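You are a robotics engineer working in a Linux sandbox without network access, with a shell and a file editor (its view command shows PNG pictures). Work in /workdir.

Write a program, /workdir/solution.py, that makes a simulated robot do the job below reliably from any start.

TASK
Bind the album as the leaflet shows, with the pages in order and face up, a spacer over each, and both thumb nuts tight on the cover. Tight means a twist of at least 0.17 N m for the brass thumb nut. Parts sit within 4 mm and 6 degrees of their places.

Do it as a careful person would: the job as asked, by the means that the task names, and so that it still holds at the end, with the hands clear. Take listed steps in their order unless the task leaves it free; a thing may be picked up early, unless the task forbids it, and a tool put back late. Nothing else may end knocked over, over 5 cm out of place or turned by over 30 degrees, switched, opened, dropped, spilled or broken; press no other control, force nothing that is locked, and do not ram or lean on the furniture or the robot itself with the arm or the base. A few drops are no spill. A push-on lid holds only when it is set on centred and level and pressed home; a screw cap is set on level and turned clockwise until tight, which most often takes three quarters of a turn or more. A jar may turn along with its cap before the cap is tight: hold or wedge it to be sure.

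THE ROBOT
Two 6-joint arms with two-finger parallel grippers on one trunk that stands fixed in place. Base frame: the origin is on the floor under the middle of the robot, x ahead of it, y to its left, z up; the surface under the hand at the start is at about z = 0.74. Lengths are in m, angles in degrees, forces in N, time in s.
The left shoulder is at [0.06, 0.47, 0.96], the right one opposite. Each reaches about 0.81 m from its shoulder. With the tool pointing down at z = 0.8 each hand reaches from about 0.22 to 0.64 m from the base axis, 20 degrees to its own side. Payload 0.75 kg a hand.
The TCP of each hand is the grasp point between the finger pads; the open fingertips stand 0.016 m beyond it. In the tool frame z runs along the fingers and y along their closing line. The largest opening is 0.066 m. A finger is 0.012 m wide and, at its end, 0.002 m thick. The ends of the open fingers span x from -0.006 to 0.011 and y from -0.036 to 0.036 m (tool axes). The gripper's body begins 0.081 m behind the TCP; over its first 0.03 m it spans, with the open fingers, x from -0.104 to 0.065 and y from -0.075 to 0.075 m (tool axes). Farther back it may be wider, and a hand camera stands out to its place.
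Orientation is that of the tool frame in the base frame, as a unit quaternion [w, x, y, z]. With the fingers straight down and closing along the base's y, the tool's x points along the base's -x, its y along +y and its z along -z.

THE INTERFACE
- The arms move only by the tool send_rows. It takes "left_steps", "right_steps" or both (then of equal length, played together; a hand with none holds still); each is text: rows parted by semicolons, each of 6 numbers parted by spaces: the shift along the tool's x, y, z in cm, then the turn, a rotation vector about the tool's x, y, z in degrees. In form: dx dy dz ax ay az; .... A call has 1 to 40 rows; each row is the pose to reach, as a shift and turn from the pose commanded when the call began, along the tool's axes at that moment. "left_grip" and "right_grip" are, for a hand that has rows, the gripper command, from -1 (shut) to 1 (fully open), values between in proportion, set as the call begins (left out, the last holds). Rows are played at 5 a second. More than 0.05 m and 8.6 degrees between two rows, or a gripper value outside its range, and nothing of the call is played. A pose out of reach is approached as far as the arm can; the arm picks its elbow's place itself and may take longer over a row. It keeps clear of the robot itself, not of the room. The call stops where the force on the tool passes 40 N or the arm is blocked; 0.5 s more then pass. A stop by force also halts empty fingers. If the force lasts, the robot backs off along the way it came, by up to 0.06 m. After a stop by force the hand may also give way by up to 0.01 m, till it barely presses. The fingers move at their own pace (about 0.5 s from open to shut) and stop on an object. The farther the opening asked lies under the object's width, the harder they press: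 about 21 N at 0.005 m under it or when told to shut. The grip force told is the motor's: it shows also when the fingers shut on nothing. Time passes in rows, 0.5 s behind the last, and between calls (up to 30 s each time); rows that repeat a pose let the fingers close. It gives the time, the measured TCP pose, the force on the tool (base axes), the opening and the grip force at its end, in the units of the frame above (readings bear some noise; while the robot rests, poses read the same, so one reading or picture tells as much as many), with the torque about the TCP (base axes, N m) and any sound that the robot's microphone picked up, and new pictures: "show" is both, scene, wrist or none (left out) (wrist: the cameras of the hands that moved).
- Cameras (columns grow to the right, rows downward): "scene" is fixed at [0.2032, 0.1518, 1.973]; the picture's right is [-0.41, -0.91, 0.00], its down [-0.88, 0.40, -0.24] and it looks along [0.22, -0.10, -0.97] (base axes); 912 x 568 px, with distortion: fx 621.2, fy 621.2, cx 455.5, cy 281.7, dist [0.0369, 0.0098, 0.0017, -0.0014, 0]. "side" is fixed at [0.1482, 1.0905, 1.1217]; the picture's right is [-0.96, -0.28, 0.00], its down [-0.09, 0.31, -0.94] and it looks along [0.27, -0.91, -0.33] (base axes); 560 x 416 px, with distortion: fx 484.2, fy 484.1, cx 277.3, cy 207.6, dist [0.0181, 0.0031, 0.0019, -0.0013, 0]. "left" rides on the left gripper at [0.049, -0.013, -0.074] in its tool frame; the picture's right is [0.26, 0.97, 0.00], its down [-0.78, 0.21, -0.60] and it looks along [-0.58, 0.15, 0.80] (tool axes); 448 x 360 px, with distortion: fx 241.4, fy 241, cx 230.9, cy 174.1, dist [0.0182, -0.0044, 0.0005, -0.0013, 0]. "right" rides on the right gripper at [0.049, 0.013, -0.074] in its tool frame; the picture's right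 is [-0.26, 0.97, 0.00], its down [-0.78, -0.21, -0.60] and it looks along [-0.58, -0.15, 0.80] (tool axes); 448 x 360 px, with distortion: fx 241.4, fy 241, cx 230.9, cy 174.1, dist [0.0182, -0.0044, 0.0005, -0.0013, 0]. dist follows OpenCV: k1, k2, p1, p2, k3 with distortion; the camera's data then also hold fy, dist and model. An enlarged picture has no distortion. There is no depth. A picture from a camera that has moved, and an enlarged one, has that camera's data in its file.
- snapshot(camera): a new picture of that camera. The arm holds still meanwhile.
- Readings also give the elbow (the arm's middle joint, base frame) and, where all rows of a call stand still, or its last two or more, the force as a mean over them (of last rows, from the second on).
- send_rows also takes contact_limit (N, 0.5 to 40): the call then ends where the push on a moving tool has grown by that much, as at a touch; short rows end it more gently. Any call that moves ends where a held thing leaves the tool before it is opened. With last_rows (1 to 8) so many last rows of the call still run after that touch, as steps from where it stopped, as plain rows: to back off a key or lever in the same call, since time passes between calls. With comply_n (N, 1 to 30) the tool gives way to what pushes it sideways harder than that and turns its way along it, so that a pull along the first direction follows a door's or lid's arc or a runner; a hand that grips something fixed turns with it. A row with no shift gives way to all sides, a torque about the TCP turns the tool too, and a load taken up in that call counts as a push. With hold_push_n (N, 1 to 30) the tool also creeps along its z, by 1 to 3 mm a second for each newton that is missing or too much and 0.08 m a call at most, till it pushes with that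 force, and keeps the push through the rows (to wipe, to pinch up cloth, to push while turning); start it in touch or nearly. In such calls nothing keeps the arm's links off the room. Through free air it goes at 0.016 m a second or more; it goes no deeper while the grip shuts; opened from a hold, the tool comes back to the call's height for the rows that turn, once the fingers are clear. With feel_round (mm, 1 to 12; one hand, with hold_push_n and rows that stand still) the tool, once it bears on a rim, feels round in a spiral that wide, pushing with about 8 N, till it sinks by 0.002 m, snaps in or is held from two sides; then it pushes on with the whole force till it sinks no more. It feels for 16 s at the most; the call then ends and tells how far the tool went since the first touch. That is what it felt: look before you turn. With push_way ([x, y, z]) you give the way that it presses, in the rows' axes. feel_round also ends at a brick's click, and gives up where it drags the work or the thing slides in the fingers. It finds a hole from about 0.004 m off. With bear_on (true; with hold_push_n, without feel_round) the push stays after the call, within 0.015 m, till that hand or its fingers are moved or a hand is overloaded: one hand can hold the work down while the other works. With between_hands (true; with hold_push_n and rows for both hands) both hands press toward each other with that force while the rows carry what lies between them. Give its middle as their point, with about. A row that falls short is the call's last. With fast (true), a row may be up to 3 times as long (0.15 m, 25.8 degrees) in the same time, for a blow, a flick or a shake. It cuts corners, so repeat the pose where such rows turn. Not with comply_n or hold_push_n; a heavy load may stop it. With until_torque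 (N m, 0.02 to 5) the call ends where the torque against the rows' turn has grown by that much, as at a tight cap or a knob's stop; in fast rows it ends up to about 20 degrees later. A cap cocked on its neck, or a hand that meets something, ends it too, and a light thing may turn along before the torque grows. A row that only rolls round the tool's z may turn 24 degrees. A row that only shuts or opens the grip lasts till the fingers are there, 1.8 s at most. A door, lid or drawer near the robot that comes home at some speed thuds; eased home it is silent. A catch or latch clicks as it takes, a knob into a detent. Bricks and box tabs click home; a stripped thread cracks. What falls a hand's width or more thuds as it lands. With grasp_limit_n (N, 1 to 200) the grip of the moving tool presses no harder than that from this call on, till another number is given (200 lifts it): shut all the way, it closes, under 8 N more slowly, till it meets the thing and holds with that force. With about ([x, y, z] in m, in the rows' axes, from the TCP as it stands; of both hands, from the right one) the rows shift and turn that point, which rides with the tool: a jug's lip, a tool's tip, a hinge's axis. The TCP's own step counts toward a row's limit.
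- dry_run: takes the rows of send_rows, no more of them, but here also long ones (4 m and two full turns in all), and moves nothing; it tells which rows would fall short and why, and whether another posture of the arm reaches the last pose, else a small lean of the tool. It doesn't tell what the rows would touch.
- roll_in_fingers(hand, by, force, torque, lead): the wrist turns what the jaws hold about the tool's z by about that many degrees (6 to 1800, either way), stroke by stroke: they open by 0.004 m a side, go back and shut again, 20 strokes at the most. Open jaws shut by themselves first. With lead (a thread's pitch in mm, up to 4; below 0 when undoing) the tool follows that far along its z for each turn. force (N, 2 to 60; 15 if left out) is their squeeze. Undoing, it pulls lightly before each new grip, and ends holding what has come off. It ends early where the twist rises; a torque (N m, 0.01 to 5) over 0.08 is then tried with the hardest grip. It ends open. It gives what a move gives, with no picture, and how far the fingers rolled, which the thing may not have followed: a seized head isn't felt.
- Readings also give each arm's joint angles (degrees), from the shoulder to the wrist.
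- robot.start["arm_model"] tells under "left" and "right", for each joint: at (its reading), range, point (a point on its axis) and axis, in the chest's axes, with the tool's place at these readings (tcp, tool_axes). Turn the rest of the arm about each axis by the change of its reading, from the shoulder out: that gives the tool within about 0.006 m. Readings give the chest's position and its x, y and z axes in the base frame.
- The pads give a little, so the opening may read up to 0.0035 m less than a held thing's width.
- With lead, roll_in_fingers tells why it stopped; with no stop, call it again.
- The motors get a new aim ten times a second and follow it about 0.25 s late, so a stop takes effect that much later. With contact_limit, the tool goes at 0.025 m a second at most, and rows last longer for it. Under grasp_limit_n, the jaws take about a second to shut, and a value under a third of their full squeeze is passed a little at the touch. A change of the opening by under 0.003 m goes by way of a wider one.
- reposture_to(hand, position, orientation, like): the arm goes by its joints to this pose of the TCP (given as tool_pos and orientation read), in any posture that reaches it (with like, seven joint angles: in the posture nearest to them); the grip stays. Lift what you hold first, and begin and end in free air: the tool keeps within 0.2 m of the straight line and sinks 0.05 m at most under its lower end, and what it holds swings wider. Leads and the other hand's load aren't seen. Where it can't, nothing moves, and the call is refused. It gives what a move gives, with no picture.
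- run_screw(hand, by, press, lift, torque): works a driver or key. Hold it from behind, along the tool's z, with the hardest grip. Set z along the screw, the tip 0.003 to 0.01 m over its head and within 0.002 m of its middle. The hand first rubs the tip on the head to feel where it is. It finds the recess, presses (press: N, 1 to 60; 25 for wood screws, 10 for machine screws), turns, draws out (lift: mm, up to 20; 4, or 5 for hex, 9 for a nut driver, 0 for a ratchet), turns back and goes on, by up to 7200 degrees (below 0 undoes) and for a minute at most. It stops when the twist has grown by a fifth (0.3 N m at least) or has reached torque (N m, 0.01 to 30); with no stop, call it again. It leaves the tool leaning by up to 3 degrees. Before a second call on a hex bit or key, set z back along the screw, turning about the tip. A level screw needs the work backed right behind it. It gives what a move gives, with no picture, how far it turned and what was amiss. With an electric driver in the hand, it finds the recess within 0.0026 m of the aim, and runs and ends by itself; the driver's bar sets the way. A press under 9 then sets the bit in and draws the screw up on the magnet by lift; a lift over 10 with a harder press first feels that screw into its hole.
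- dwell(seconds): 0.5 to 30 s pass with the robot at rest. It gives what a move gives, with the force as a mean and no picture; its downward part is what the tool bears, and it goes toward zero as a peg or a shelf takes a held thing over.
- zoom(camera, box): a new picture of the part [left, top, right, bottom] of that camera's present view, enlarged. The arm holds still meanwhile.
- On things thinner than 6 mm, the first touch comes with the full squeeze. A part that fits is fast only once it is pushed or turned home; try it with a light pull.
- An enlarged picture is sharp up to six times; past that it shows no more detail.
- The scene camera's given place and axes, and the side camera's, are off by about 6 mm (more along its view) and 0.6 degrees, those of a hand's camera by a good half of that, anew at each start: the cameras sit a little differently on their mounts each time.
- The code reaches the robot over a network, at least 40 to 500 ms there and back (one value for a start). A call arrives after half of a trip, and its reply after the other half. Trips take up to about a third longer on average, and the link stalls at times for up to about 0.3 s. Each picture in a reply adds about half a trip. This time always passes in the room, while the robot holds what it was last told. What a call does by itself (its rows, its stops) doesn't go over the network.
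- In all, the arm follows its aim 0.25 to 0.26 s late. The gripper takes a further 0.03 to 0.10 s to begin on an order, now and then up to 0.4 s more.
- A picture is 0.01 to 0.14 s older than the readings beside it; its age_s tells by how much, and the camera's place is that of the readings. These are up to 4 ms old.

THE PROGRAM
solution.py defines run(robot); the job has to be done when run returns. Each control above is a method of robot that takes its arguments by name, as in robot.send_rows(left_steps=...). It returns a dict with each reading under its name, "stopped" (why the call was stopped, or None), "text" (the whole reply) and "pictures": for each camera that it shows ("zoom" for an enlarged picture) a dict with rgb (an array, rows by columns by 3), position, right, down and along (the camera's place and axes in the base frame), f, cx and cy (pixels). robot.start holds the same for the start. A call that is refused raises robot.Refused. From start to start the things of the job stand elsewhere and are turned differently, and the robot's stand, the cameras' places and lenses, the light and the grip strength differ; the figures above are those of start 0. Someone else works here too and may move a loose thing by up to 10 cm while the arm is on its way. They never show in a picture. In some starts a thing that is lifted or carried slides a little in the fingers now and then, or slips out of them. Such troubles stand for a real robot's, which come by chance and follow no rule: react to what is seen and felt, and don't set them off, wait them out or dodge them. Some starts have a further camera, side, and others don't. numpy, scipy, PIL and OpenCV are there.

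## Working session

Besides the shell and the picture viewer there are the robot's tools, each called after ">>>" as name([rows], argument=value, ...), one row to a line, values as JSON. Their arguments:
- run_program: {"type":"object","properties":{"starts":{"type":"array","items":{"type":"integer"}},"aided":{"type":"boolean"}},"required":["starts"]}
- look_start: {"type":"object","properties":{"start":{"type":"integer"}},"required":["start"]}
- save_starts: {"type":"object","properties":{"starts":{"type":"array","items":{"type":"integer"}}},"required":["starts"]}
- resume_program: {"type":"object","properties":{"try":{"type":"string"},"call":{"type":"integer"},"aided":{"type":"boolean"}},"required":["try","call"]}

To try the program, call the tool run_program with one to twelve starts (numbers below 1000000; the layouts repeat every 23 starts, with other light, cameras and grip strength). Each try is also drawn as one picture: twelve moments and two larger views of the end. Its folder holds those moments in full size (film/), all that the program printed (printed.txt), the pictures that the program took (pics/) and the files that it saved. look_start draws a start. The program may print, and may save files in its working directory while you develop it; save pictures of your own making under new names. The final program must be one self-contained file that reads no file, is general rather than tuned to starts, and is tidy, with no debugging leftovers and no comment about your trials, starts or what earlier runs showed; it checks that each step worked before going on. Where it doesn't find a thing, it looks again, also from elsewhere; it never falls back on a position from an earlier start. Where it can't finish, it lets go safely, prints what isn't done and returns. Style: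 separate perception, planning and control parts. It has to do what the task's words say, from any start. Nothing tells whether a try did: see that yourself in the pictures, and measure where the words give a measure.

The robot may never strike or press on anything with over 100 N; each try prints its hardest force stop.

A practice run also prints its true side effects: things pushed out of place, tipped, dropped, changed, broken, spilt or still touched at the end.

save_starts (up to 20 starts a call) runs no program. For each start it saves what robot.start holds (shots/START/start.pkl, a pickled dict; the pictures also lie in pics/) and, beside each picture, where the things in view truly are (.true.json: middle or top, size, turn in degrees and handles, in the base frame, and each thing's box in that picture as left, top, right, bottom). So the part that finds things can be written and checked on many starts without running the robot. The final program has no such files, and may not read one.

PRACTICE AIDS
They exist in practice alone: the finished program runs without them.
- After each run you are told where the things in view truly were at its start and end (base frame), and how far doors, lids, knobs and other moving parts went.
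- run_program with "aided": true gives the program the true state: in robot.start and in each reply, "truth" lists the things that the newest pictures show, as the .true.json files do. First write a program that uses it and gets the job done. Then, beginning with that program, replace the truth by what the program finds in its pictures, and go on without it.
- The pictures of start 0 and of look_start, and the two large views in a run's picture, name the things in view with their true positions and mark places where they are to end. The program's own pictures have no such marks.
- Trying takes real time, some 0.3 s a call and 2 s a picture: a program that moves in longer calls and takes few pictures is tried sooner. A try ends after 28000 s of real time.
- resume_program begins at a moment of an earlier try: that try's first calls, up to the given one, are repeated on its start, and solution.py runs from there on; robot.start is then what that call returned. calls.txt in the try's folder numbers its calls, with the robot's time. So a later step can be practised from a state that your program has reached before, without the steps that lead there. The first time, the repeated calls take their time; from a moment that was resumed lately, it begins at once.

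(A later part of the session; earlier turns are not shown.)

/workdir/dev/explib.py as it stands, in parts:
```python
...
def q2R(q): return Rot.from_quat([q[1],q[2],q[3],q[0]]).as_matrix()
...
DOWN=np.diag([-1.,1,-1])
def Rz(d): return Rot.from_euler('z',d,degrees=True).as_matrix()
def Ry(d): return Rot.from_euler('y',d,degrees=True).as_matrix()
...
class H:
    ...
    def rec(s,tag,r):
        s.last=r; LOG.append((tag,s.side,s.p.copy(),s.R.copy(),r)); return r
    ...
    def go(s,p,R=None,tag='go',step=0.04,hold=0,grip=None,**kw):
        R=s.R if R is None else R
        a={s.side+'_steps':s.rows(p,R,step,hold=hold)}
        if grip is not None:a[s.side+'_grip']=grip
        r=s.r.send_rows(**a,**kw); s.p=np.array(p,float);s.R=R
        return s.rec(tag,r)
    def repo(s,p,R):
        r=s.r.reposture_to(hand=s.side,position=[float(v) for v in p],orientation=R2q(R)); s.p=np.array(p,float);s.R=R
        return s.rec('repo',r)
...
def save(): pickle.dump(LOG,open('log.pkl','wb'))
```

```bash
cd /workdir; grep -v -e "^right_" -e "^chest" -e elbow runs/004_start0/printed.txt | sed 's/ M .*//' | head -100 | cut -c1-220; ls runs/004_start0/pics/*.png
```

```text
left hand would fall short: row 2 (row 2: the arm is stretched; short by 0.314 m and 0.0 degrees; no clear posture reaches the last pose from here)
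t: 1.4
left_tool_pos: [0.3743, 0.1857, 1.0013]
left_orientation: [-0.009, 0.001, 1.0, 0.009]
left_force: [1.4, -1.3, 0.0]
left_mean force: [0.26, 0.06, 0.16]
left_moment: [0.04, 0.1, -0.02]
left_opening: 0.066
left_finger_force: 0.1
left_joint angles: [42.1, 14.1, 0.0, 82.7, 0.0, 84.7, 42.0]
left joints allow a turn about the tool's z of: [210.0, -130.0]
dp [-0.3  0.1  0. ] dr [ 1.   1.  -0.1] q [42.1, 14.1, 0.0, 82.7, 0.0, 84.7, 42.0] F [1.4, -1.3, 0.0]
t: 2.8
left_tool_pos: [0.3564, 0.0553, 0.8905]
left_orientation: [-0.008, 0.004, 1.0, 0.012]
left_force: [-6.5, 8.1, -0.4]
left_moment: [0.09, 0.03, -0.07]
left_opening: 0.066
left_finger_force: 0.0
left_joint angles: [54.5, 36.3, 0.0, 68.4, 0.0, 77.0, 54.1]
dp [-3.6  5.3 -9.5] dr [ 1.4  0.9 -0.5] q [54.5, 36.3, 0.0, 68.4, 0.0, 77.0, 54.1] F [-6.5, 8.1, -0.4]
dp [-2.   0.  -4.8] dr [-0.6  1.1  0.3] q [26.8, -6.8, 0.0, 131.3, -0.1, 56.8, 26.5] F [4.7, 2.9, -0.8]
t: 7.3
left_tool_pos: [0.3571, 0.0539, 0.8902]
left_orientation: [-0.007, 0.003, 1.0, 0.011]
left_force: [-3.3, 5.3, 0.5]
left_mean force: [-4.17, 5.56, 0.21]
left_moment: [0.05, 0.03, -0.04]
left_opening: 0.066
left_finger_force: 0.1
left_joint angles: [54.5, 36.5, 0.0, 68.2, 0.0, 76.8, 54.1]
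dp [-0.9  1.8 -4.4] dr [ 0.6  0.3 -0.3] q [54.4, 39.5, 0.0, 71.7, 0.0, 69.5, 54.1] F [0.5, -1.2, 2.4]
0 1 [359.   51.9 844.2] dp [-2.   1.9 -5.8] dr [ 0.6  0.3 -0.3] q [54.4, 39.6, 0.0, 71.7, 0.0, 69.4, 54.1] F [-0.2, 1.4, 1.6]
0 1 [359.  52. 844.] dp [-3.  2. -6.] dr [ 0.6  0.5 -0.3] q [54.4, 39.6, 0.0, 71.7, 0.0, 69.4, 54.1] F [-1.0, 1.7, 1.7]
0 1 [358.8  52.4 842.5] dp [-4.2  2.4 -7.5] dr [ 0.8  0.5 -0.3] q [54.4, 39.8, 0.0, 71.7, 0.0, 69.5, 54.1] F [-3.9, 4.4, 1.2]
0 1 [358.2  53.3 841.2] dp [-5.8  3.3 -8.8] dr [ 1.3  0.8 -0.3] q [54.4, 40.0, 0.0, 71.7, 0.0, 69.7, 54.1] F [-6.4, 7.5, 0.5]
0 1 [358.5  52.9 840.5] dp [-6.5  2.9 -9.5] dr [ 1.3  0.8 -0.2] q [54.4, 40.2, 0.0, 71.4, 0.0, 69.9, 54.1] F [-6.7, 8.2, 0.8]
0 1 [359.8  53.5 840.4] dp [-6.2  3.5 -9.6] dr [ 1.3  0.8 -0.2] q [54.3, 40.3, 0.0, 71.3, 0.0, 69.9, 54.1] F [-6.5, 8.4, 1.3]
0 1 [360.6  54.1 840.6] dp [-6.4  4.1 -9.4] dr [ 1.3  0.8 -0.2] q [54.1, 40.3, 0.0, 71.2, 0.0, 70.0, 53.9] F [-5.8, 8.1, 0.5]
0 1 [361.4  53.6 840.5] dp [-6.6  3.6 -9.5] dr [ 1.3  0.8 -0.2] q [54.1, 40.4, 0.0, 71.0, 0.0, 70.0, 53.9] F [-6.7, 9.4, 1.1]
0 -1 [362.4  53.7 840.8] dp [-4.6  3.7 -9.2] dr [ 1.3  0.8 -0.2] q [54.0, 40.5, 0.0, 70.9, 0.0, 70.1, 53.8] F [-4.0, 5.4, 0.8]
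0 -1 [362.6  53.5 840.8] dp [-3.4  3.5 -9.2] dr [ 1.1  0.7 -0.2] q [54.0, 40.5, 0.0, 70.8, 0.0, 70.0, 53.8] F [-1.7, 2.6, 0.7]
0 -1 [362.7  53.4 840.8] dp [-2.3  3.4 -9.2] dr [ 1.1  0.7 -0.2] q [54.0, 40.5, 0.0, 70.8, 0.0, 70.0, 53.8] F [-0.6, 1.9, 1.3]
0 -1 [363.   53.  840.6] dp [-1.   3.  -9.4] dr [ 1.   0.6 -0.2] q [54.0, 40.5, 0.0, 70.8, 0.0, 69.9, 53.8] F [2.3, -0.8, 1.4]
0 -1 [363.1  52.8 840.5] dp [ 0.1  2.8 -9.5] dr [ 0.9  0.6 -0.2] q [54.0, 40.5, 0.0, 70.9, 0.0, 69.8, 53.8] F [1.6, -2.7, 1.6]
0 -1 [362.7  52.9 839.6] dp [  0.7   2.9 -10.4] dr [ 1.   0.6 -0.1] q [54.0, 40.5, 0.0, 71.0, 0.0, 69.6, 53.9] F [3.8, -4.5, 1.0]
0 -1 [362.1  54.2 838.3] dp [  1.1   4.2 -11.7] dr [1.1 0.7 0. ] q [54.0, 40.5, 0.0, 71.3, 0.0, 69.5, 54.1] F [4.1, -5.5, 0.4]
0 -1 [362.   54.3 838.2] dp [  2.    4.3 -11.8] dr [1.1 0.7 0. ] q [54.1, 40.5, 0.0, 71.4, 0.0, 69.5, 54.1] F [4.2, -4.6, 0.2]
1 1 [360.3  55.7 836. ] dp [  0.3   4.7 -14. ] dr [1.4 0.9 0.1] q [54.1, 40.5, 0.0, 71.9, 0.0, 69.3, 54.1] F [5.4, -5.8, -0.3]
1 1 [360.   56.1 835.1] dp [  0.    4.1 -14.9] dr [1.4 0.9 0.1] q [54.1, 40.5, 0.0, 72.0, 0.0, 69.2, 54.1] F [5.0, -7.4, 0.1]
1 1 [359.1  57.1 833.6] dp [ -0.9   4.1 -16.4] dr [1.6 1.1 0.1] q [54.1, 40.5, 0.0, 72.4, 0.0, 69.1, 54.1] F [6.2, -8.3, -1.2]
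1 1 [358.9  57.7 833.1] dp [ -1.1   3.7 -16.9] dr [1.6 1.1 0.1] q [54.1, 40.4, 0.0, 72.5, 0.0, 69.0, 54.1] F [5.6, -8.1, -1.5]
1 1 [358.1  58.4 832.3] dp [ -1.9   3.4 -17.7] dr [1.7 1.3 0.1] q [54.1, 40.4, 0.0, 72.7, 0.0, 69.0, 54.1] F [5.9, -9.1, -1.2]
1 1 [357.1  59.8 831.7] dp [ -2.9   3.8 -18.3] dr [1.8 1.1 0.1] q [54.1, 40.2, 0.0, 73.3, 0.0, 68.8, 54.1] F [6.4, -9.3, -2.6]
1 1 [357.   60.  831.7] dp [ -3.    3.  -18.3] dr [1.8 1.1 0.1] q [54.1, 40.2, 0.0, 73.4, 0.0, 68.7, 54.1] F [6.4, -9.3, -2.4]
1 1 [356.1  61.1 831.5] dp [ -3.9   3.1 -18.5] dr [1.8 1.1 0.1] q [54.1, 39.9, 0.0, 73.9, 0.0, 68.5, 54.1] F [6.4, -9.3, -1.6]
1 -1 [356.1  61.2 831.6] dp [ -3.9   4.2 -18.4] dr [1.8 1.1 0. ] q [54.1, 39.9, 0.0, 73.9, 0.0, 68.5, 54.1] F [5.3, -6.1, -2.1]
1 -1 [356.1  61.2 831.7] dp [ -3.9   5.2 -18.3] dr [1.8 1.1 0. ] q [54.1, 39.9, 0.0, 73.9, 0.0, 68.5, 54.1] F [3.2, -4.5, -2.3]
1 -1 [356.1  61.2 831.8] dp [ -3.9   6.2 -18.2] dr [1.8 1.1 0. ] q [54.1, 39.8, 0.0, 73.9, 0.0, 68.5, 54.1] F [1.0, -1.7, -2.0]
1 -1 [355.9  61.6 832.1] dp [ -4.1   7.6 -17.9] dr [1.9 1.3 0. ] q [54.1, 39.8, 0.0, 73.8, 0.0, 68.7, 54.1] F [-3.1, 4.0, -2.4]
1 -1 [356.3  60.6 833.8] dp [ -3.7   7.6 -16.2] dr [1.8 1.3 0. ] q [54.1, 39.8, 0.0, 73.5, 0.0, 68.9, 54.1] F [-3.2, 4.6, -1.5]
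1 -1 [356.9  60.1 834.7] dp [ -3.1   8.1 -15.3] dr [1.8 1.1 0. ] q [54.1, 39.8, 0.0, 73.4, 0.0, 69.0, 54.1] F [-3.5, 5.8, -0.5]
1 -1 [357.7  58.6 836.9] dp [ -2.3   7.6 -13.1] dr [1.6 1.1 0. ] q [54.1, 39.8, 0.0, 72.9, 0.0, 69.2, 54.1] F [-4.7, 6.3, -0.2]
1 -1 [358.7  57.5 838.2] dp [ -1.3   7.5 -11.8] dr [1.4 0.9 0. ] q [54.1, 39.8, 0.0, 72.6, 0.0, 69.3, 54.1] F [-5.1, 6.9, 0.6]
2 1 [358.6  57.2 838.9] dp [ -1.4   7.2 -12.1] dr [1.4 1.  0. ] q [54.1, 39.8, 0.0, 72.4, 0.0, 69.5, 54.1] F [-4.7, 7.2, -0.5]
2 1 [358.5  57.2 839.1] dp [ -1.5   7.2 -12.9] dr [1.5 1.  0. ] q [54.1, 39.8, 0.0, 72.4, 0.0, 69.6, 54.1] F [-4.3, 5.9, -0.6]
2 1 [358.3  57.4 839.4] dp [ -1.7   7.4 -13.6] dr [1.6 1.1 0. ] q [54.1, 39.8, 0.0, 72.3, 0.0, 69.8, 54.1] F [-4.3, 6.1, -1.7]
2 1 [358.1  57.6 839.4] dp [ -1.9   7.6 -14.6] dr [1.7 1.1 0. ] q [54.1, 39.8, 0.0, 72.3, 0.0, 69.9, 54.1] F [-2.5, 4.5, -1.2]
2 1 [358.1  57.4 839.6] dp [ -1.9   7.4 -15.4] dr [1.6 1.1 0. ] q [54.2, 39.8, 0.0, 72.3, 0.0, 69.9, 54.1] F [-2.8, 4.3, -1.1]
2 1 [357.8  57.7 839.8] dp [ -2.2   7.7 -16.2] dr [1.7 1.3 0. ] q [54.2, 39.8, 0.0, 72.2, 0.0, 70.1, 54.1] F [-3.3, 3.3, -0.8]
2 1 [357.4  58.2 840.2] dp [ -2.6   8.2 -16.8] dr [1.8 1.3 0.1] q [54.2, 39.8, 0.0, 72.2, 0.0, 70.3, 54.2] F [-1.9, 5.1, -1.7]
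2 1 [357.7  57.6 841.3] dp [ -2.3   7.6 -16.7] dr [1.8 1.3 0.1] q [54.2, 39.8, 0.0, 72.0, 0.0, 70.5, 54.2] F [-3.2, 6.0, -1.4]
2 -1 [357.7  57.4 841.6] dp [ -2.3   7.4 -15.4] dr [1.8 1.3 0.1] q [54.2, 39.8, 0.0, 71.9, 0.0, 70.5, 54.2] F [-2.6, 4.5, -1.4]
2 -1 [358.2  57.1 841.5] dp [ -1.8   7.1 -14.5] dr [1.7 1.1 0.1] q [54.2, 39.8, 0.0, 71.9, 0.0, 70.3, 54.2] F [0.9, -0.2, -0.9]
2 -1 [358.3  57.  841.6] dp [ -1.7   7.  -13.4] dr [1.7 1.1 0.1] q [54.2, 39.8, 0.0, 71.9, 0.0, 70.3, 54.2] F [-1.7, 2.0, -0.3]
2 -1 [358.9  55.9 841.8] dp [ -1.1   5.9 -12.2] dr [1.3 0.9 0. ] q [54.2, 39.8, 0.0, 71.9, 0.0, 69.9, 54.2] F [0.8, -1.0, 0.7]
2 -1 [358.9  55.8 841.8] dp [ -1.1   5.8 -11.2] dr [1.3 0.9 0. ] q [54.2, 39.8, 0.0, 71.9, 0.0, 69.9, 54.2] F [1.3, -1.5, -0.1]
2 -1 [359.2  54.8 841.6] dp [ -0.8   4.8 -10.4] dr [1.  0.7 0. ] q [54.2, 39.8, 0.0, 71.9, 0.0, 69.6, 54.2] F [1.5, -1.0, 0.6]
2 -1 [359.1  54.8 841.5] dp [-0.9  4.8 -9.5] dr [1.  0.7 0. ] q [54.2, 39.8, 0.0, 71.9, 0.0, 69.6, 54.2] F [1.5, -0.6, 0.7]
2 -1 [359.2  54.5 841.4] dp [-0.8  4.5 -8.6] dr [1.  0.7 0. ] q [54.2, 39.8, 0.0, 71.9, 0.0, 69.5, 54.2] F [-0.3, 0.3, 1.2]
yaw 1 dp [-0.8  4.5 -8.6] dr [1.  0.7 0.1] q [54.2, 39.8, 0.0, 71.9, 0.0, 69.5, 54.7] F [-2.1, 4.6, 0.6]
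yaw 1 dp [-0.8  4.4 -8.7] dr [ 1.1  0.7 -0.3] q [54.2, 39.8, 0.0, 71.9, 0.0, 69.5, 54.7] F [-3.0, 2.8, 0.9]
yaw 1 dp [-1.1  4.7 -8.7] dr [ 1.1  0.7 -0.2] q [54.3, 39.9, 0.0, 71.9, 0.0, 69.6, 55.2] F [-3.0, 4.9, -0.8]
yaw 1 dp [-1.3  4.9 -8.8] dr [ 1.1  0.8 -0.1] q [54.3, 39.9, 0.0, 71.9, 0.0, 69.7, 55.7] F [-2.3, 4.7, 1.0]
yaw 1 dp [-1.4  4.  -8.8] dr [ 1.   0.9 -0.2] q [54.3, 39.9, 0.0, 71.9, 0.2, 69.6, 55.9] F [0.6, -0.5, 0.2]
yaw 1 dp [-1.5  4.  -8.9] dr [ 0.9  0.9 -0.2] q [54.3, 39.9, 0.0, 71.9, 0.2, 69.6, 56.4] F [-1.2, 2.6, 0.2]
yaw -1 dp [-1.5  4.  -8.9] dr [0.9 0.9 0.2] q [54.3, 39.9, 0.0, 71.9, 0.2, 69.6, 56.4] F [-1.5, 1.5, 1.3]
yaw -1 dp [-0.3  3.6 -9.4] dr [0.9 0.5 0.5] q [54.3, 39.9, 0.0, 72.0, 0.0, 69.1, 56.4] F [1.1, -1.3, 1.1]
yaw -1 dp [-0.6  4.3 -9.7] dr [1.  0.6 0.5] q [54.3, 39.9, 0.0, 72.0, -0.1, 69.3, 56.0] F [-0.3, 2.0, 0.6]
yaw -1 dp [-1.1  4.9 -9.8] dr [1.1 0.7 0.3] q [54.3, 39.9, 0.0, 72.0, -0.1, 69.5, 55.5] F [-3.6, 3.6, -0.5]
yaw -1 dp [-1.2  4.8 -9.8] dr [1.1 0.7 0.7] q [54.3, 39.9, 0.0, 72.0, -0.1, 69.5, 55.5] F [-2.6, 5.4, 1.0]
yaw -1 dp [-1.8  4.4 -9.7] dr [1.1 0.9 0.5] q [54.3, 39.9, 0.0, 72.0, 0.2, 69.5, 54.7] F [0.0, -0.3, 1.2]
up dp [ -4.6   7.6 -24.3] dr [2.5 1.9 0.5] q [54.3, 39.8, 0.0, 71.1, 0.2, 72.2, 54.6] F [-0.2, 0.7, -4.2]
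dn dp [-0.6  2.6 -6.7] dr [0.7 0.6 0.3] q [54.3, 39.8, 0.0, 71.6, 0.2, 69.5, 54.5] F [2.8, -3.6, 1.9]
up dp [ -4.2   7.5 -23.9] dr [2.3 1.8 0.2] q [54.3, 39.8, 0.0, 71.1, 0.2, 72.1, 54.5] F [-0.9, 0.7, -4.3]
dn dp [ 0.1  1.2 -5.1] dr [0.5 0.5 0.3] q [54.3, 39.8, 0.0, 71.3, 0.2, 69.6, 54.5] F [0.9, -1.9, 2.2]
up dp [ -4.3   6.9 -23.6] dr [2.3 1.8 0.2] q [54.3, 39.8, 0.0, 71.0, 0.2, 72.1, 54.5] F [-0.1, 0.9, -2.7]
dn dp [ 0.1  1.3 -5. ] dr [0.5 0.5 0.2] q [54.3, 39.8, 0.0, 71.3, 0.2, 69.6, 54.4] F [1.9, -1.6, 2.0]
dp [-4.7  4.2 -9.5] dr [0.9 1.1 0.3] q [41.8, 42.0, 0.0, 70.1, 0.2, 69.4, 42.0] F [-8.1, 7.4, 1.0]
dp [-4.4  3.9 -9.4] dr [0.8 1.1 0.2] q [41.8, 42.1, 0.0, 70.0, 0.2, 69.4, 41.9] F [-5.7, 6.1, 0.5]
runs/004_start0/pics/000_left.png
runs/004_start0/pics/000_right.png
runs/004_start0/pics/000_scene.png
runs/004_start0/pics/000_side.png
runs/004_start0/pics/007_left.png
runs/004_start0/pics/085_left.png
runs/004_start0/pics/086_left.png
runs/004_start0/pics/087_left.png
runs/004_start0/pics/087_scene.png
runs/004_start0/pics/088_right.png
runs/004_start0/pics/089_right.png
```

```bash
cd /workdir/runs/004_start0/pics; python3 -c "
import cv2,numpy as np
a=[cv2.imread(f'{n}.png') for n in ['007_left','085_left','086_left','087_left','088_right','089_right']]
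cv2.imwrite('/tmp/a.png',np.vstack([np.hstack(a[:3]),np.hstack(a[3:])]))"
```

```text
(no output)
```

View /tmp/a.png

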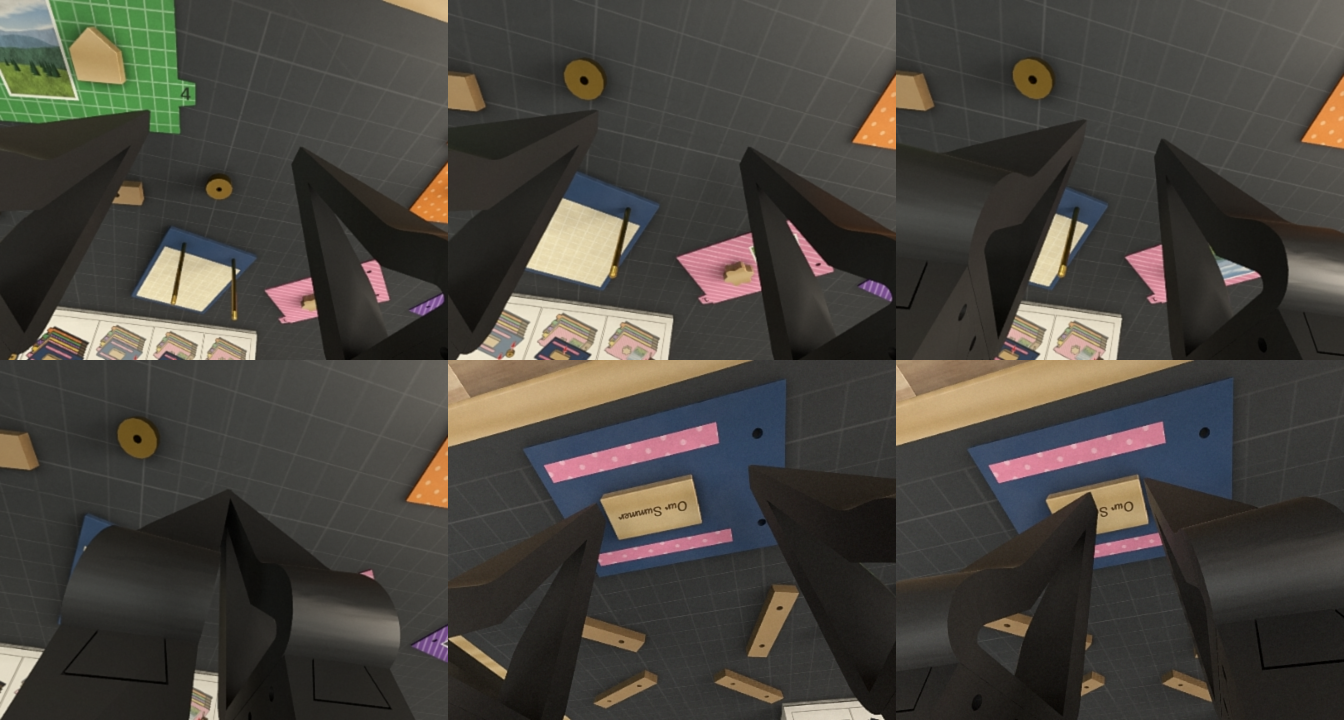

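```bash
cd /workdir; cat >> dev/explib.py <<'E'
L3=0.2
def fk(side,q):
    m=-1 if side=='left' else 1
    A=Rz(m*q[0]); S=np.array([0.06,-0.47*m,0.96])
    E=S+A@Ry(q[1])@[0.06,0,0.3]; B=A@Ry(q[1]+q[2]); W=E+B@[0,0,0.3]
    R=B@Rz(m*q[3])@Ry(q[4])@Rz(m*q[5])
    return W+R@[0,0,L3],R
def ik(side,p,R):
    m=-1 if side=='left' else 1
    W=np.array(p)-R@[0,0,L3]-[0.06,-0.47*m,0.96]
    az=np.degrees(np.arctan2(W[1],W[0])); r=np.hypot(W[0],W[1]); d=np.linalg.norm(W)
    a=np.hypot(.06,.3); off=np.degrees(np.arctan2(.06,.3))
    e=np.degrees(np.arccos(np.clip((d*d-a*a-.09)/(2*a*.3),-1,1)))
    q1=np.degrees(np.arctan2(r,W[2])-np.arctan2(.3*np.sin(np.radians(e)),a+.3*np.cos(np.radians(e))))-off
    q2=e+off
    M=(Rz(az)@Ry(q1+q2)).T@R
    q4=np.degrees(np.arccos(M[2,2])); q3=np.degrees(np.arctan2(M[1,2],M[0,2])); q5=np.degrees(np.arctan2(M[2,1],-M[2,0]))
    return np.array([m*az,q1,q2,m*q3,q4,m*q5])
def q6(r,side): return np.delete(np.array(r[side+'_joint angles']),2)
E
cat > /tmp/t.py <<'E'
import sys; sys.path.insert(0,'/workdir/dev')
from explib import *
log=pickle.load(open('/workdir/runs/004_start0/log.pkl','rb'))
E=[]
for tag,side,p,R,r in log:
    q=q6(r,side); pf,Rf=fk(side,q)
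    E.append(np.r_[(pf-r[side+'_tool_pos'])*1000, ik(side,r[side+'_tool_pos'],q2R(r[side+'_orientation']))-q])
E=np.array(E); np.set_printoptions(precision=3,suppress=True); print(E.mean(0),E.std(0))
for tag,side,p,R,r in log[:3]+log[-14:]:
    print(tag,side,np.round(ik(side,p,R)-q6(r,side),2))
import glob
for i in (0,1,2,3):
  s=pickle.load(open(f'/workdir/shots/{i}/start.pkl','rb'))
  for side in ('left','right'):
    m=s['arm_model'][side]; print(fk(side,np.delete(m['at'],2))[0]-[0,0,.96]-m['tcp'])
E
python3 /tmp/t.py
```

```text
[ 0.173 -0.281 -0.499  0.017 -0.123  0.123 -0.063 -0.018  0.065] [0.275 0.25  0.309 0.038 0.052 0.077 0.06  0.083 0.068]
go left [ 0.01 -1.    1.34 -0.   -1.84  0.11]
repo left [-0.04 -0.53 -1.   -0.   -0.17  0.36]
repo right [-0.23 -1.13  0.09  0.1  -0.26  0.07]
go left [ 0.16 -0.93 -0.37  0.1  -0.09 -0.24]
go left [ 0.16 -0.93 -0.37  0.1  -0.09 -0.64]
go left [ 0.16 -0.93 -0.37 -0.2  -0.09 -0.24]
go left [ 0.16 -2.26 -0.92 -0.2   0.08 -0.14]
go left [ 0.16 -0.83  0.03 -0.2  -0.09 -0.04]
go left [ 0.16 -2.26 -0.92 -0.2   0.18 -0.04]
go left [ 0.16 -0.83  0.33 -0.2  -0.19 -0.04]
go left [ 0.16 -2.26 -0.82 -0.2   0.18 -0.04]
go left [ 0.16 -0.83  0.33 -0.2  -0.19  0.06]
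go left [ 0.11 -0.66 -0.84 -0.2  -0.01 -0.09]
go left [ 0.11 -0.76 -0.74 -0.2  -0.01  0.01]
go left [ 0.11 -0.76 -0.64 -0.2   0.09  0.01]
go right [ 0.13 -0.04 -0.84 -0.1  -0.22  0.43]
go right [ 0.13 -0.34 -0.74 -0.1  -0.12  0.43]
[ 0. -0. -0.]
[ 0.  0. -0.]
[ 0. -0. -0.]
[ 0.  0. -0.]
[ 0. -0. -0.]
[ 0.  0. -0.]
[ 0. -0. -0.]
[ 0.  0. -0.]
```

```bash
cd /workdir; cat > dev/e2.py <<'E'
def run(robot):
    rng=np.random.default_rng(0)
    hands={'left':H(robot,'left'),'right':H(robot,'right')}
    hands['right'].repo([0.30,-0.40,0.98],DOWN)
    for side,p in (('left',[0.36,0.02,0.87]),('right',[0.36,-0.08,0.87])):
        A=hands[side]
        A.repo(p,DOWN); q0=ik(side,p,DOWN)
        def goq(q,tag,**kw): A.go(*fk(side,q),tag=tag,**kw)
        amp=np.array([1.5,2.5,2.5,2,2,2])
        seq=np.r_[np.linspace(0,1,9),np.linspace(1,-1,17)[1:],np.linspace(-1,1,17)[1:]]
        for k,a in enumerate(seq):
            goq(q0+a*amp,'tri',show='wrist' if k>=8 and k%4==0 else 'none')
        for k in range(4): A.rec('dwell',robot.dwell(seconds=3))
        for k in range(40):
            goq(q0+rng.uniform(-1,1,6)*amp,'rand')
            if k%5==0: A.rec('dwell',robot.dwell(seconds=1))
        A.repo([0.30,0.40*(1 if side=='left' else -1),0.98],DOWN)
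    save()
E
cat dev/explib.py dev/e2.py > solution.py
```

```text
(no output)
```

>>> run_program(starts=[0,5,10], aided=true)

```text
start 0: the program ran to its end; ended at 218 s after 191 calls; force stops 0; side effects: none; picture: runs/005_start0/film.png
truly, at the start (base frame, m): album back middle [0.606, 0.064, 0.777], turned -14.0 degrees; orange album page middle [0.383, 0.334, 0.745], turned -85.0 degrees; album spacer middle [0.483, -0.057, 0.744], turned -172.0 degrees; green album page middle [0.362, -0.054, 0.745], turned 100.0 degrees; album spacer middle [0.647, -0.265, 0.744], turned 130.0 degrees; purple album page middle [0.585, 0.5, 0.745], turned 74.0 degrees; album spacer middle [0.614, -0.433, 0.744], turned 30.0 degrees; yellow album page middle [0.368, 0.534, 0.745], turned -68.0 degrees; album spacer middle [0.512, -0.235, 0.744], turned 72.0 degrees; pink album page middle [0.609, 0.259, 0.745], turned -48.0 degrees; album spacer middle [0.475, -0.414, 0.744], turned -43.0 degrees; album cover middle [0.35, -0.297, 0.747], turned -90.0 degrees; brass thumb nut middle [0.446, 0.068, 0.746], turned -165.0 degrees; brass thumb nut middle [0.535, -0.153, 0.746], turned -19.0 degrees
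truly, at the end (base frame, m): album back middle [0.606, 0.064, 0.777], turned -14.0 degrees; orange album page middle [0.383, 0.334, 0.745], turned -85.0 degrees; album spacer middle [0.483, -0.057, 0.744], turned -172.0 degrees; green album page middle [0.362, -0.054, 0.745], turned 100.0 degrees; album spacer middle [0.647, -0.265, 0.744], turned 130.0 degrees; purple album page middle [0.585, 0.5, 0.745], turned 74.0 degrees; album spacer middle [0.614, -0.433, 0.744], turned 30.0 degrees; yellow album page middle [0.368, 0.534, 0.745], turned -68.0 degrees; album spacer middle [0.512, -0.235, 0.744], turned 72.0 degrees; pink album page middle [0.609, 0.259, 0.745], turned -48.0 degrees; album spacer middle [0.475, -0.414, 0.744], turned -43.0 degrees; album cover middle [0.35, -0.297, 0.747], turned -90.0 degrees; brass thumb nut middle [0.446, 0.068, 0.746], turned -165.0 degrees; brass thumb nut middle [0.535, -0.153, 0.746], turned -19.0 degrees

start 5: the program ran to its end; ended at 252 s after 191 calls; force stops 0; side effects: none; picture: runs/005_start5/film.png
truly, at the start (base frame, m): album back middle [0.509, 0.0, 0.777], turned 5.0 degrees; orange album page middle [0.406, 0.174, 0.745], turned -84.0 degrees; album spacer middle [0.607, -0.131, 0.744], turned 27.0 degrees; green album page middle [0.396, -0.242, 0.745], turned -89.0 degrees; album spacer middle [0.502, -0.105, 0.744], turned 87.0 degrees; purple album page middle [0.622, 0.405, 0.745], turned 88.0 degrees; album spacer middle [0.569, -0.323, 0.744], turned -121.0 degrees; yellow album page middle [0.434, 0.399, 0.745], turned -103.0 degrees; album spacer middle [0.709, -0.219, 0.744], turned -19.0 degrees; pink album page middle [0.6, 0.162, 0.745], turned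 13.0 degrees; album spacer middle [0.734, -0.398, 0.744], turned 87.0 degrees; album cover middle [0.433, -0.434, 0.747], turned -95.0 degrees; brass thumb nut middle [0.35, -0.016, 0.746], turned 1.0 degrees; brass thumb nut middle [0.369, -0.079, 0.746], turned -23.0 degrees
truly, at the end (base frame, m): album back middle [0.509, 0.0, 0.777], turned 5.0 degrees; orange album page middle [0.406, 0.174, 0.745], turned -84.0 degrees; album spacer middle [0.607, -0.131, 0.744], turned 27.0 degrees; green album page middle [0.396, -0.242, 0.745], turned -89.0 degrees; album spacer middle [0.502, -0.105, 0.744], turned 87.0 degrees; purple album page middle [0.622, 0.405, 0.745], turned 88.0 degrees; album spacer middle [0.569, -0.323, 0.744], turned -121.0 degrees; yellow album page middle [0.434, 0.399, 0.745], turned -103.0 degrees; album spacer middle [0.709, -0.219, 0.744], turned -19.0 degrees; pink album page middle [0.6, 0.162, 0.745], turned 13.0 degrees; album spacer middle [0.734, -0.398, 0.744], turned 87.0 degrees; album cover middle [0.433, -0.434, 0.747], turned -95.0 degrees; brass thumb nut middle [0.35, -0.016, 0.746], turned 1.0 degrees; brass thumb nut middle [0.369, -0.079, 0.746], turned -23.0 degrees

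start 10: the program ran to its end; ended at 196 s after 191 calls; force stops 0; side effects: none; picture: runs/005_start10/film.png
truly, at the start (base frame, m): album back middle [0.566, 0.019, 0.777], turned 3.0 degrees; orange album page middle [0.384, 0.191, 0.745], turned -81.0 degrees; album spacer middle [0.632, -0.159, 0.744], turned 178.0 degrees; green album page middle [0.346, -0.172, 0.745], turned -97.0 degrees; album spacer middle [0.536, -0.32, 0.744], turned -92.0 degrees; purple album page middle [0.582, 0.501, 0.745], turned -48.0 degrees; album spacer middle [0.405, 0.033, 0.744], turned 146.0 degrees; yellow album page middle [0.363, 0.453, 0.745], turned -77.0 degrees; album spacer middle [0.559, -0.441, 0.744], turned -92.0 degrees; pink album page middle [0.567, 0.201, 0.745], turned 15.0 degrees; album spacer middle [0.565, -0.137, 0.744], turned 165.0 degrees; album cover middle [0.341, -0.374, 0.747], turned -92.0 degrees; brass thumb nut middle [0.499, -0.121, 0.746], turned -175.0 degrees; brass thumb nut middle [0.336, -0.056, 0.746], turned -177.0 degrees
truly, at the end (base frame, m): album back middle [0.566, 0.019, 0.777], turned 3.0 degrees; orange album page middle [0.384, 0.191, 0.745], turned -81.0 degrees; album spacer middle [0.632, -0.159, 0.744], turned 178.0 degrees; green album page middle [0.346, -0.172, 0.745], turned -97.0 degrees; album spacer middle [0.536, -0.32, 0.744], turned -92.0 degrees; purple album page middle [0.582, 0.501, 0.745], turned -48.0 degrees; album spacer middle [0.405, 0.033, 0.744], turned 146.0 degrees; yellow album page middle [0.363, 0.453, 0.745], turned -77.0 degrees; album spacer middle [0.559, -0.441, 0.744], turned -92.0 degrees; pink album page middle [0.567, 0.201, 0.745],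 turned 15.0 degrees; album spacer middle [0.565, -0.137, 0.744], turned 165.0 degrees; album cover middle [0.341, -0.374, 0.747], turned -92.0 degrees; brass thumb nut middle [0.499, -0.121, 0.746], turned -175.0 degrees; brass thumb nut middle [0.336, -0.056, 0.746], turned -177.0 degrees
```

```bash
ls /workdir/runs; python3 -c "import matplotlib; print(matplotlib.__version__)"
```

```text
003_start0
004_start0
005_start0
005_start10
005_start5Traceback (most recent call last):
  File "<string>", line 1, in <module>
    import matplotlib; print(matplotlib.__version__)
    ^^^^^^^^^^^^^^^^^
ModuleNotFoundError: No module named 'matplotlib'
```

```bash
cd /workdir; cat > dev/plot.py <<'E'
import numpy as np, cv2
COL=[(200,0,0),(0,0,220),(0,150,0),(200,0,200),(0,140,200),(0,0,0),(160,160,0)]
def panel(series,title='',w=400,h=260,line=True,ylim=None):
    im=np.full((h,w,3),255,np.uint8)
    X=np.concatenate([np.asarray(s[0],float) for s in series]);Y=np.concatenate([np.asarray(s[1],float) for s in series])
    x0,x1=np.nanmin(X),np.nanmax(X);y0,y1=(np.nanmin(Y),np.nanmax(Y)) if ylim is None else ylim
    if x1==x0:x1+=1
    if y1==y0:y1+=1
    f=lambda x,y:(int(42+(x-x0)/(x1-x0)*(w-50)),int(h-18-(y-y0)/(y1-y0)*(h-36)))
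    for k in range(5):
        y=y0+(y1-y0)*k/4;x=x0+(x1-x0)*k/4
        cv2.line(im,f(x0,y),f(x1,y),(225,225,225));cv2.putText(im,f'{y:.3g}',(0,f(x0,y)[1]+4),0,.35,(0,0,0))
        cv2.line(im,f(x,y0),f(x,y1),(225,225,225));cv2.putText(im,f'{x:.3g}',(min(w-35,f(x,y0)[0]-10),h-4),0,.35,(0,0,0))
    if y0<0<y1: cv2.line(im,f(x0,0),f(x1,0),(150,150,150))
    for i,s in enumerate(series):
        P=[f(a,b) for a,b in zip(s[0],s[1]) if np.isfinite(b)]
        for p in P: cv2.circle(im,p,2,COL[i%7],-1)
        if line: cv2.polylines(im,[np.array(P)],False,COL[i%7],1,cv2.LINE_AA)
    cv2.putText(im,title,(45,12),0,.42,(0,0,0));return im
def grid(ims,n,path='/tmp/a.png'):
    h=max(i.shape[0] for i in ims);w=max(i.shape[1] for i in ims)
    ims=[cv2.copyMakeBorder(i,0,h-i.shape[0],0,w-i.shape[1],cv2.BORDER_CONSTANT) for i in ims]
    while len(ims)%n: ims.append(np.zeros_like(ims[0]))
    cv2.imwrite(path,np.vstack([np.hstack(ims[k:k+n]) for k in range(0,len(ims),n)]))
E
cat > /tmp/t.py <<'E'
import sys; sys.path.insert(0,'/workdir/dev')
from explib import *; from plot import *
ims=[]
for sd in ('left','right'):
  S=[[] for j in range(6)]
  for st in (0,5,10):
    log=pickle.load(open(f'/workdir/runs/005_start{st}/log.pkl','rb'))
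    rows=[(ik(side,p,R),ik(side,r[side+'_tool_pos'],q2R(r[side+'_orientation'])),q6(r,side)) for tag,side,p,R,r in log if side==sd and tag=='tri']
    c=np.array([r[0] for r in rows]);q=np.array([r[1] for r in rows]);qq=np.array([r[2] for r in rows])
    print(sd,st,np.round((q-qq).mean(0),2),np.round((q-qq).std(0),2))
    for j in range(6): S[j].append((c[:,j]-c[0,j],qq[:,j]-c[0,j]))
  ims+=[panel(S[j],f'{sd} j{j}') for j in range(6)]
grid(ims,4)
E
python3 /tmp/t.py
```

```text
left 0 [ 0.01 -0.12  0.12 -0.03 -0.02  0.06] [0.03 0.05 0.08 0.05 0.09 0.06]
left 5 [ 0.01 -0.11  0.08 -0.04  0.01  0.06] [0.04 0.05 0.08 0.04 0.07 0.06]
left 10 [ 0.01 -0.14  0.14 -0.03 -0.04  0.06] [0.03 0.06 0.08 0.05 0.08 0.06]
right 0 [ 0.02 -0.12  0.11 -0.05 -0.02  0.07] [0.04 0.04 0.07 0.07 0.08 0.07]
right 5 [ 0.01 -0.11  0.1  -0.05 -0.    0.06] [0.03 0.05 0.07 0.06 0.08 0.08]
right 10 [ 0.   -0.11  0.1  -0.03 -0.02  0.06] [0.04 0.04 0.06 0.05 0.07 0.07]
```

View /tmp/a.png

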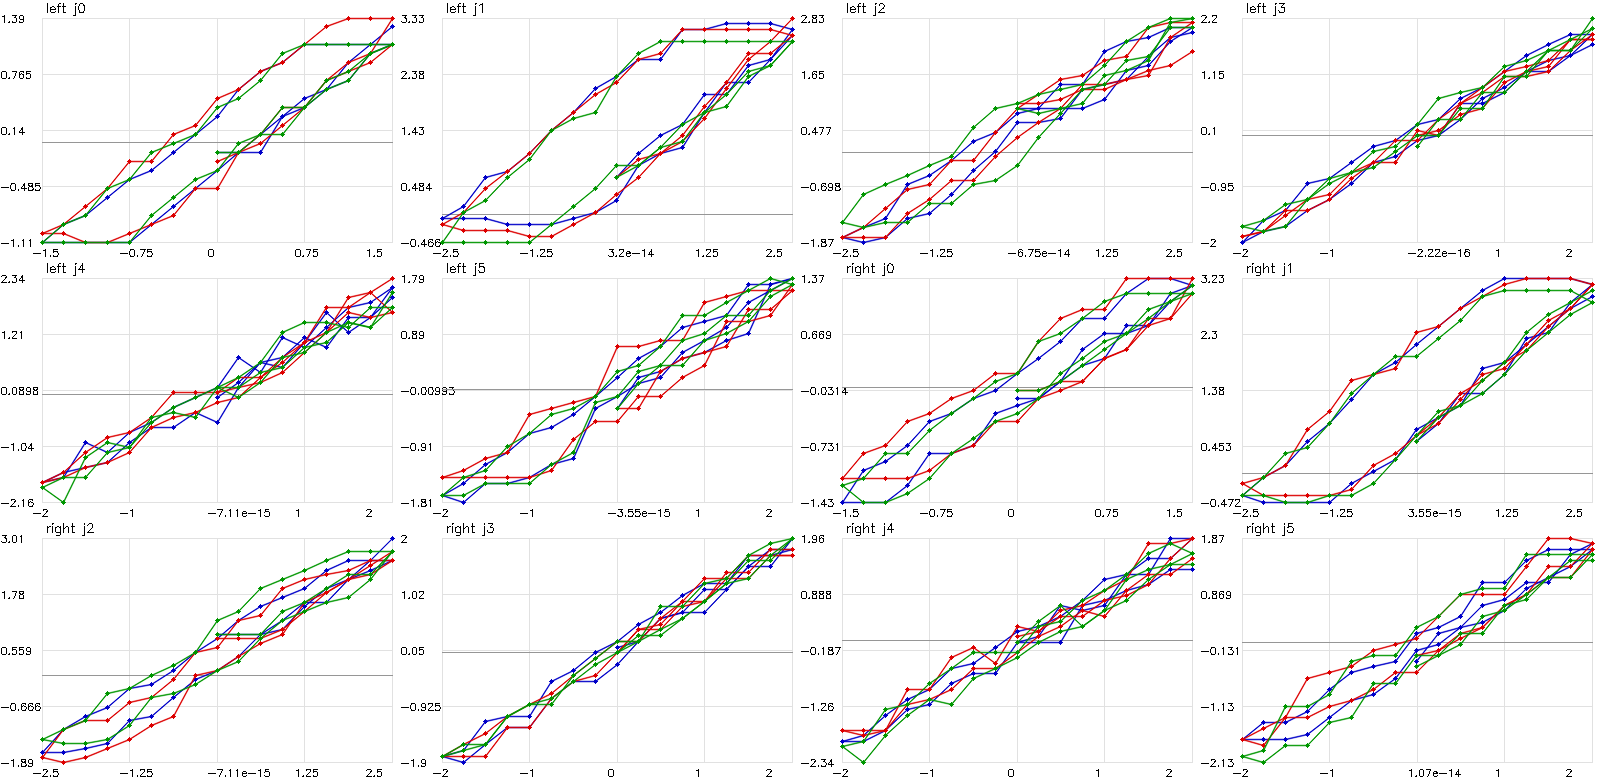

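```bash
cd /workdir; cat > /tmp/t.py <<'E'
import sys; sys.path.insert(0,'/workdir/dev')
from explib import *; from plot import *
np.set_printoptions(precision=2,suppress=True,linewidth=200)
log=pickle.load(open(f'/workdir/runs/005_start5/log.pkl','rb'))
n=0
for tag,side,p,R,r in log:
    if side=='left' and tag in('dwell','rand'):
        n+=1
        if n<32: print(tag,r['t'],ik(side,p,R),q6(r,side)-ik(side,p,R),np.array(r[side+'_tool_pos'])*1000,r[side+'_force'])
E
python3 /tmp/t.py
cat > dev/e3.py <<'E'
def run(robot):
    A=H(robot,'left');B=H(robot,'right')
    B.repo([0.30,-0.40,0.98],DOWN)
    side='left';p=[0.36,0.02,0.87]
    A.repo(p,DOWN); q0=ik(side,p,DOWN)
    def goq(q,tag,**kw): A.go(*fk(side,q),tag=tag,**kw)
    for k in range(25): goq(q0,'zero')
    for k in range(15): A.rec('dwell',robot.dwell(seconds=0.7))
    for k in range(15): B.go(B.p+[0,0,0.001]); A.rec('other',B.last)
    for k in range(60): goq(q0+np.ones(6)*0.05*k,'ramp')
    for k in range(30): goq(q0+np.ones(6)*(3-0.1*k),'ramp2',hold=5)
    for k in range(10):
        goq(q0+3,'a',hold=2);goq(q0,'b',hold=2)
    for k in range(10):
        goq(q0-3,'c',hold=0);goq(q0,'d',hold=0)
    save()
E
cat dev/explib.py dev/e3.py > solution.py
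```

```text
dwell 52.9 [57.81 45.57 62.57  2.   78.86 58.31] [-0.31  0.93 -0.27 -0.1   0.34 -0.31] [330.9  32.  829.3] [0.5, 2.1, 0.9]
dwell 56.8 [57.81 45.57 62.57  2.   78.86 58.31] [-0.31  0.93 -0.27 -0.1   0.34 -0.31] [330.5  32.1 828.8] [-1.0, 0.8, 0.3]
dwell 60.6 [57.81 45.57 62.57  2.   78.86 58.31] [-0.21  1.03 -0.27 -0.1   0.34 -0.31] [330.5  32.3 828.1] [-0.7, 1.2, 0.3]
dwell 64.5 [57.81 45.57 62.57  2.   78.86 58.31] [-0.21  1.03 -0.17 -0.1   0.34 -0.21] [330.2  32.3 827.7] [-0.7, 0.8, -0.8]
rand 65.8 [56.72 41.92 57.78 -1.93 78.11 57.96] [ 0.18  2.18  0.72  0.23  0.39 -0.06] [359.9  19.9 868.9] [-1.0, 0.0, -4.3]
dwell 67.7 [56.72 41.92 57.78 -1.93 78.11 57.96] [ 0.18  2.18  0.42  0.13  0.39 -0.06] [360.8  18.9 870.4] [-0.5, 1.3, -3.7]
rand 68.9 [56.63 44.21 60.29  1.74 78.12 54.32] [ 0.27  0.79 -0.19 -0.24  0.18  0.38] [346.2  21.1 852.6] [0.9, -2.7, 2.5]
rand 70.0 [57.38 40.73 61.22 -1.3  78.31 56.48] [-0.38  2.27 -0.12  0.1  -0.11 -0.58] [352.6  26.8 866. ] [6.3, -9.5, -0.6]
rand 71.1 [55.71 42.68 57.72 -1.5  77.54 56.9 ] [ 0.09  0.72  0.78  0.2   0.46 -0.6 ] [369.2  23.  875.7] [-6.2, 8.9, -0.3]
rand 72.1 [56.66 42.48 62.56  1.92 77.6  56.91] [-0.36  0.72 -0.36 -0.22 -0.   -0.21] [348.   28.2 858.9] [2.1, -1.5, 2.7]
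rand 73.2 [56.88 42.51 58.25  0.89 76.96 55.55] [-0.28  0.89  0.85  0.11  0.44  0.25] [355.7  14.9 872.5] [-5.8, 8.1, -0.2]
dwell 75.1 [56.88 42.51 58.25  0.89 76.96 55.55] [-0.18  0.89  0.55  0.01  0.44  0.25] [356.   14.  873.7] [-5.3, 7.2, -0.7]
rand 76.3 [56.27 45.01 62.24 -0.57 77.15 55.6 ] [0.33 0.39 0.06 0.07 0.15 0.1 ] [350.   33.8 837.6] [0.4, -1.8, 2.2]
rand 77.6 [56.59 42.26 59.53  1.56 75.77 56.8 ] [-0.09  2.14  0.87 -0.16  0.23 -0.4 ] [353.6  17.3 856.2] [-1.2, 0.8, -3.4]
rand 78.9 [55.06 44.73 61.51 -1.04 78.37 54.54] [ 0.14  0.87 -0.71  0.14  0.53  0.46] [361.7  39.9 843.7] [0.4, -0.6, 1.2]
rand 80.2 [55.82 41.32 59.83  1.19 75.78 54.52] [-0.52  2.38  0.37 -0.19  0.72 -0.02] [364.5  23.7 863.8] [1.2, -0.6, -3.0]
rand 81.2 [56.02 41.56 58.03  0.32 76.05 57.  ] [-0.52  2.14  0.97  0.18  0.05 -0.7 ] [368.4  17.9 870.6] [-0.3, -0.3, -3.2]
dwell 83.1 [56.02 41.56 58.03  0.32 76.05 57.  ] [-0.52  2.04  0.87  0.08  0.05 -0.7 ] [368.6  17.7 871.5] [-0.6, 0.9, -3.1]
rand 84.4 [55.41 45.28 59.4  -1.58 77.38 58.02] [ 0.19  0.72 -0.2   0.18  0.02 -0.62] [368.   29.6 847.4] [1.3, -1.5, 2.4]
rand 85.4 [56.13 45.34 60.07 -0.3  77.34 58.29] [-0.53  0.96 -0.37 -0.2   0.16 -0.59] [362.9  29.9 842.7] [1.0, 0.5, 2.0]
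rand 86.7 [57.66 42.87 61.36 -0.01 76.98 57.45] [-0.16  2.13 -0.06 -0.29  0.32  0.25] [345.2  23.3 846.6] [5.4, -9.9, -0.9]
rand 87.8 [56.05 44.24 61.13  1.73 75.32 57.23] [ 0.35  0.76  0.07 -0.23  0.38  0.27] [352.6  21.2 846.7] [1.3, -2.2, 1.1]
rand 88.9 [57.59 45.41 57.65  1.45 78.78 58.14] [-0.19  0.29  1.35  0.15 -0.08 -0.14] [343.9  16.8 851.4] [-6.6, 9.5, 0.8]
dwell 90.7 [57.59 45.41 57.65  1.45 78.78 58.14] [-0.19  0.49  1.05  0.05  0.02 -0.14] [343.8  15.9 850.8] [-5.0, 7.5, 0.7]
rand 91.8 [55.26 45.43 62.02  1.29 76.78 55.24] [ 0.04  0.47 -0.42  0.11  0.52  0.16] [355.7  34.1 837. ] [0.5, -1.9, 1.4]
rand 92.9 [57.22 45.18 58.9   0.16 76.63 58.03] [-0.02  0.82  0.3   0.04  0.77 -0.23] [350.8  18.  847. ] [-5.7, 8.0, -0.3]
rand 93.9 [54.93 44.23 60.65 -1.89 77.74 54.37] [ 0.17  1.77 -0.55  0.19  0.26  0.63] [368.9  38.  843.2] [5.2, -7.0, -0.5]
rand 95.0 [57.08 43.13 62.22 -1.74 78.23 54.58] [-0.28  2.47 -0.72  0.24  0.47 -0.08] [350.6  35.5 840.6] [7.3, -10.6, -1.8]
rand 96.1 [55.84 42.72 62.4   0.25 75.9  55.28] [ 0.36  2.28 -0.4  -0.15  0.8  -0.48] [353.7  31.1 842.4] [4.9, -7.0, -1.4]
dwell 97.9 [55.84 42.72 62.4   0.25 75.9  55.28] [ 0.26  2.28 -0.3  -0.15  0.7  -0.38] [354.2  31.1 842.6] [4.9, -7.5, -1.4]
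rand 99.0 [57.47 41.7  58.2  -0.85 77.2  56.53] [-0.27  1.9   1.4   0.25 -0.3  -0.43] [355.6  15.9 867.9] [-0.9, 0.4, -3.6]
```

>>> run_program(starts=[5], aided=true)

```text
start 5: the program ran to its end; ended at 256 s after 187 calls; force stops 0; side effects: none; picture: runs/006_start5/film.png
truly, at the start (base frame, m): album back middle [0.509, 0.0, 0.777], turned 5.0 degrees; orange album page middle [0.406, 0.174, 0.745], turned -84.0 degrees; album spacer middle [0.607, -0.131, 0.744], turned 27.0 degrees; green album page middle [0.396, -0.242, 0.745], turned -89.0 degrees; album spacer middle [0.502, -0.105, 0.744], turned 87.0 degrees; purple album page middle [0.622, 0.405, 0.745], turned 88.0 degrees; album spacer middle [0.569, -0.323, 0.744], turned -121.0 degrees; yellow album page middle [0.434, 0.399, 0.745], turned -103.0 degrees; album spacer middle [0.709, -0.219, 0.744], turned -19.0 degrees; pink album page middle [0.6, 0.162, 0.745], turned 13.0 degrees; album spacer middle [0.734, -0.398, 0.744], turned 87.0 degrees; album cover middle [0.433, -0.434, 0.747], turned -95.0 degrees; brass thumb nut middle [0.35, -0.016, 0.746], turned 1.0 degrees; brass thumb nut middle [0.369, -0.079, 0.746], turned -23.0 degrees
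truly, at the end (base frame, m): album back middle [0.509, 0.0, 0.777], turned 5.0 degrees; orange album page middle [0.406, 0.174, 0.745], turned -84.0 degrees; album spacer middle [0.607, -0.131, 0.744], turned 27.0 degrees; green album page middle [0.396, -0.242, 0.745], turned -89.0 degrees; album spacer middle [0.502, -0.105, 0.744], turned 87.0 degrees; purple album page middle [0.622, 0.405, 0.745], turned 88.0 degrees; album spacer middle [0.569, -0.323, 0.744], turned -121.0 degrees; yellow album page middle [0.434, 0.399, 0.745], turned -103.0 degrees; album spacer middle [0.709, -0.219, 0.744], turned -19.0 degrees; pink album page middle [0.6, 0.162, 0.745], turned 13.0 degrees; album spacer middle [0.734, -0.398, 0.744], turned 87.0 degrees; album cover middle [0.433, -0.434, 0.747], turned -95.0 degrees; brass thumb nut middle [0.35, -0.016, 0.746], turned 1.0 degrees; brass thumb nut middle [0.369, -0.079, 0.746], turned -23.0 degrees
```

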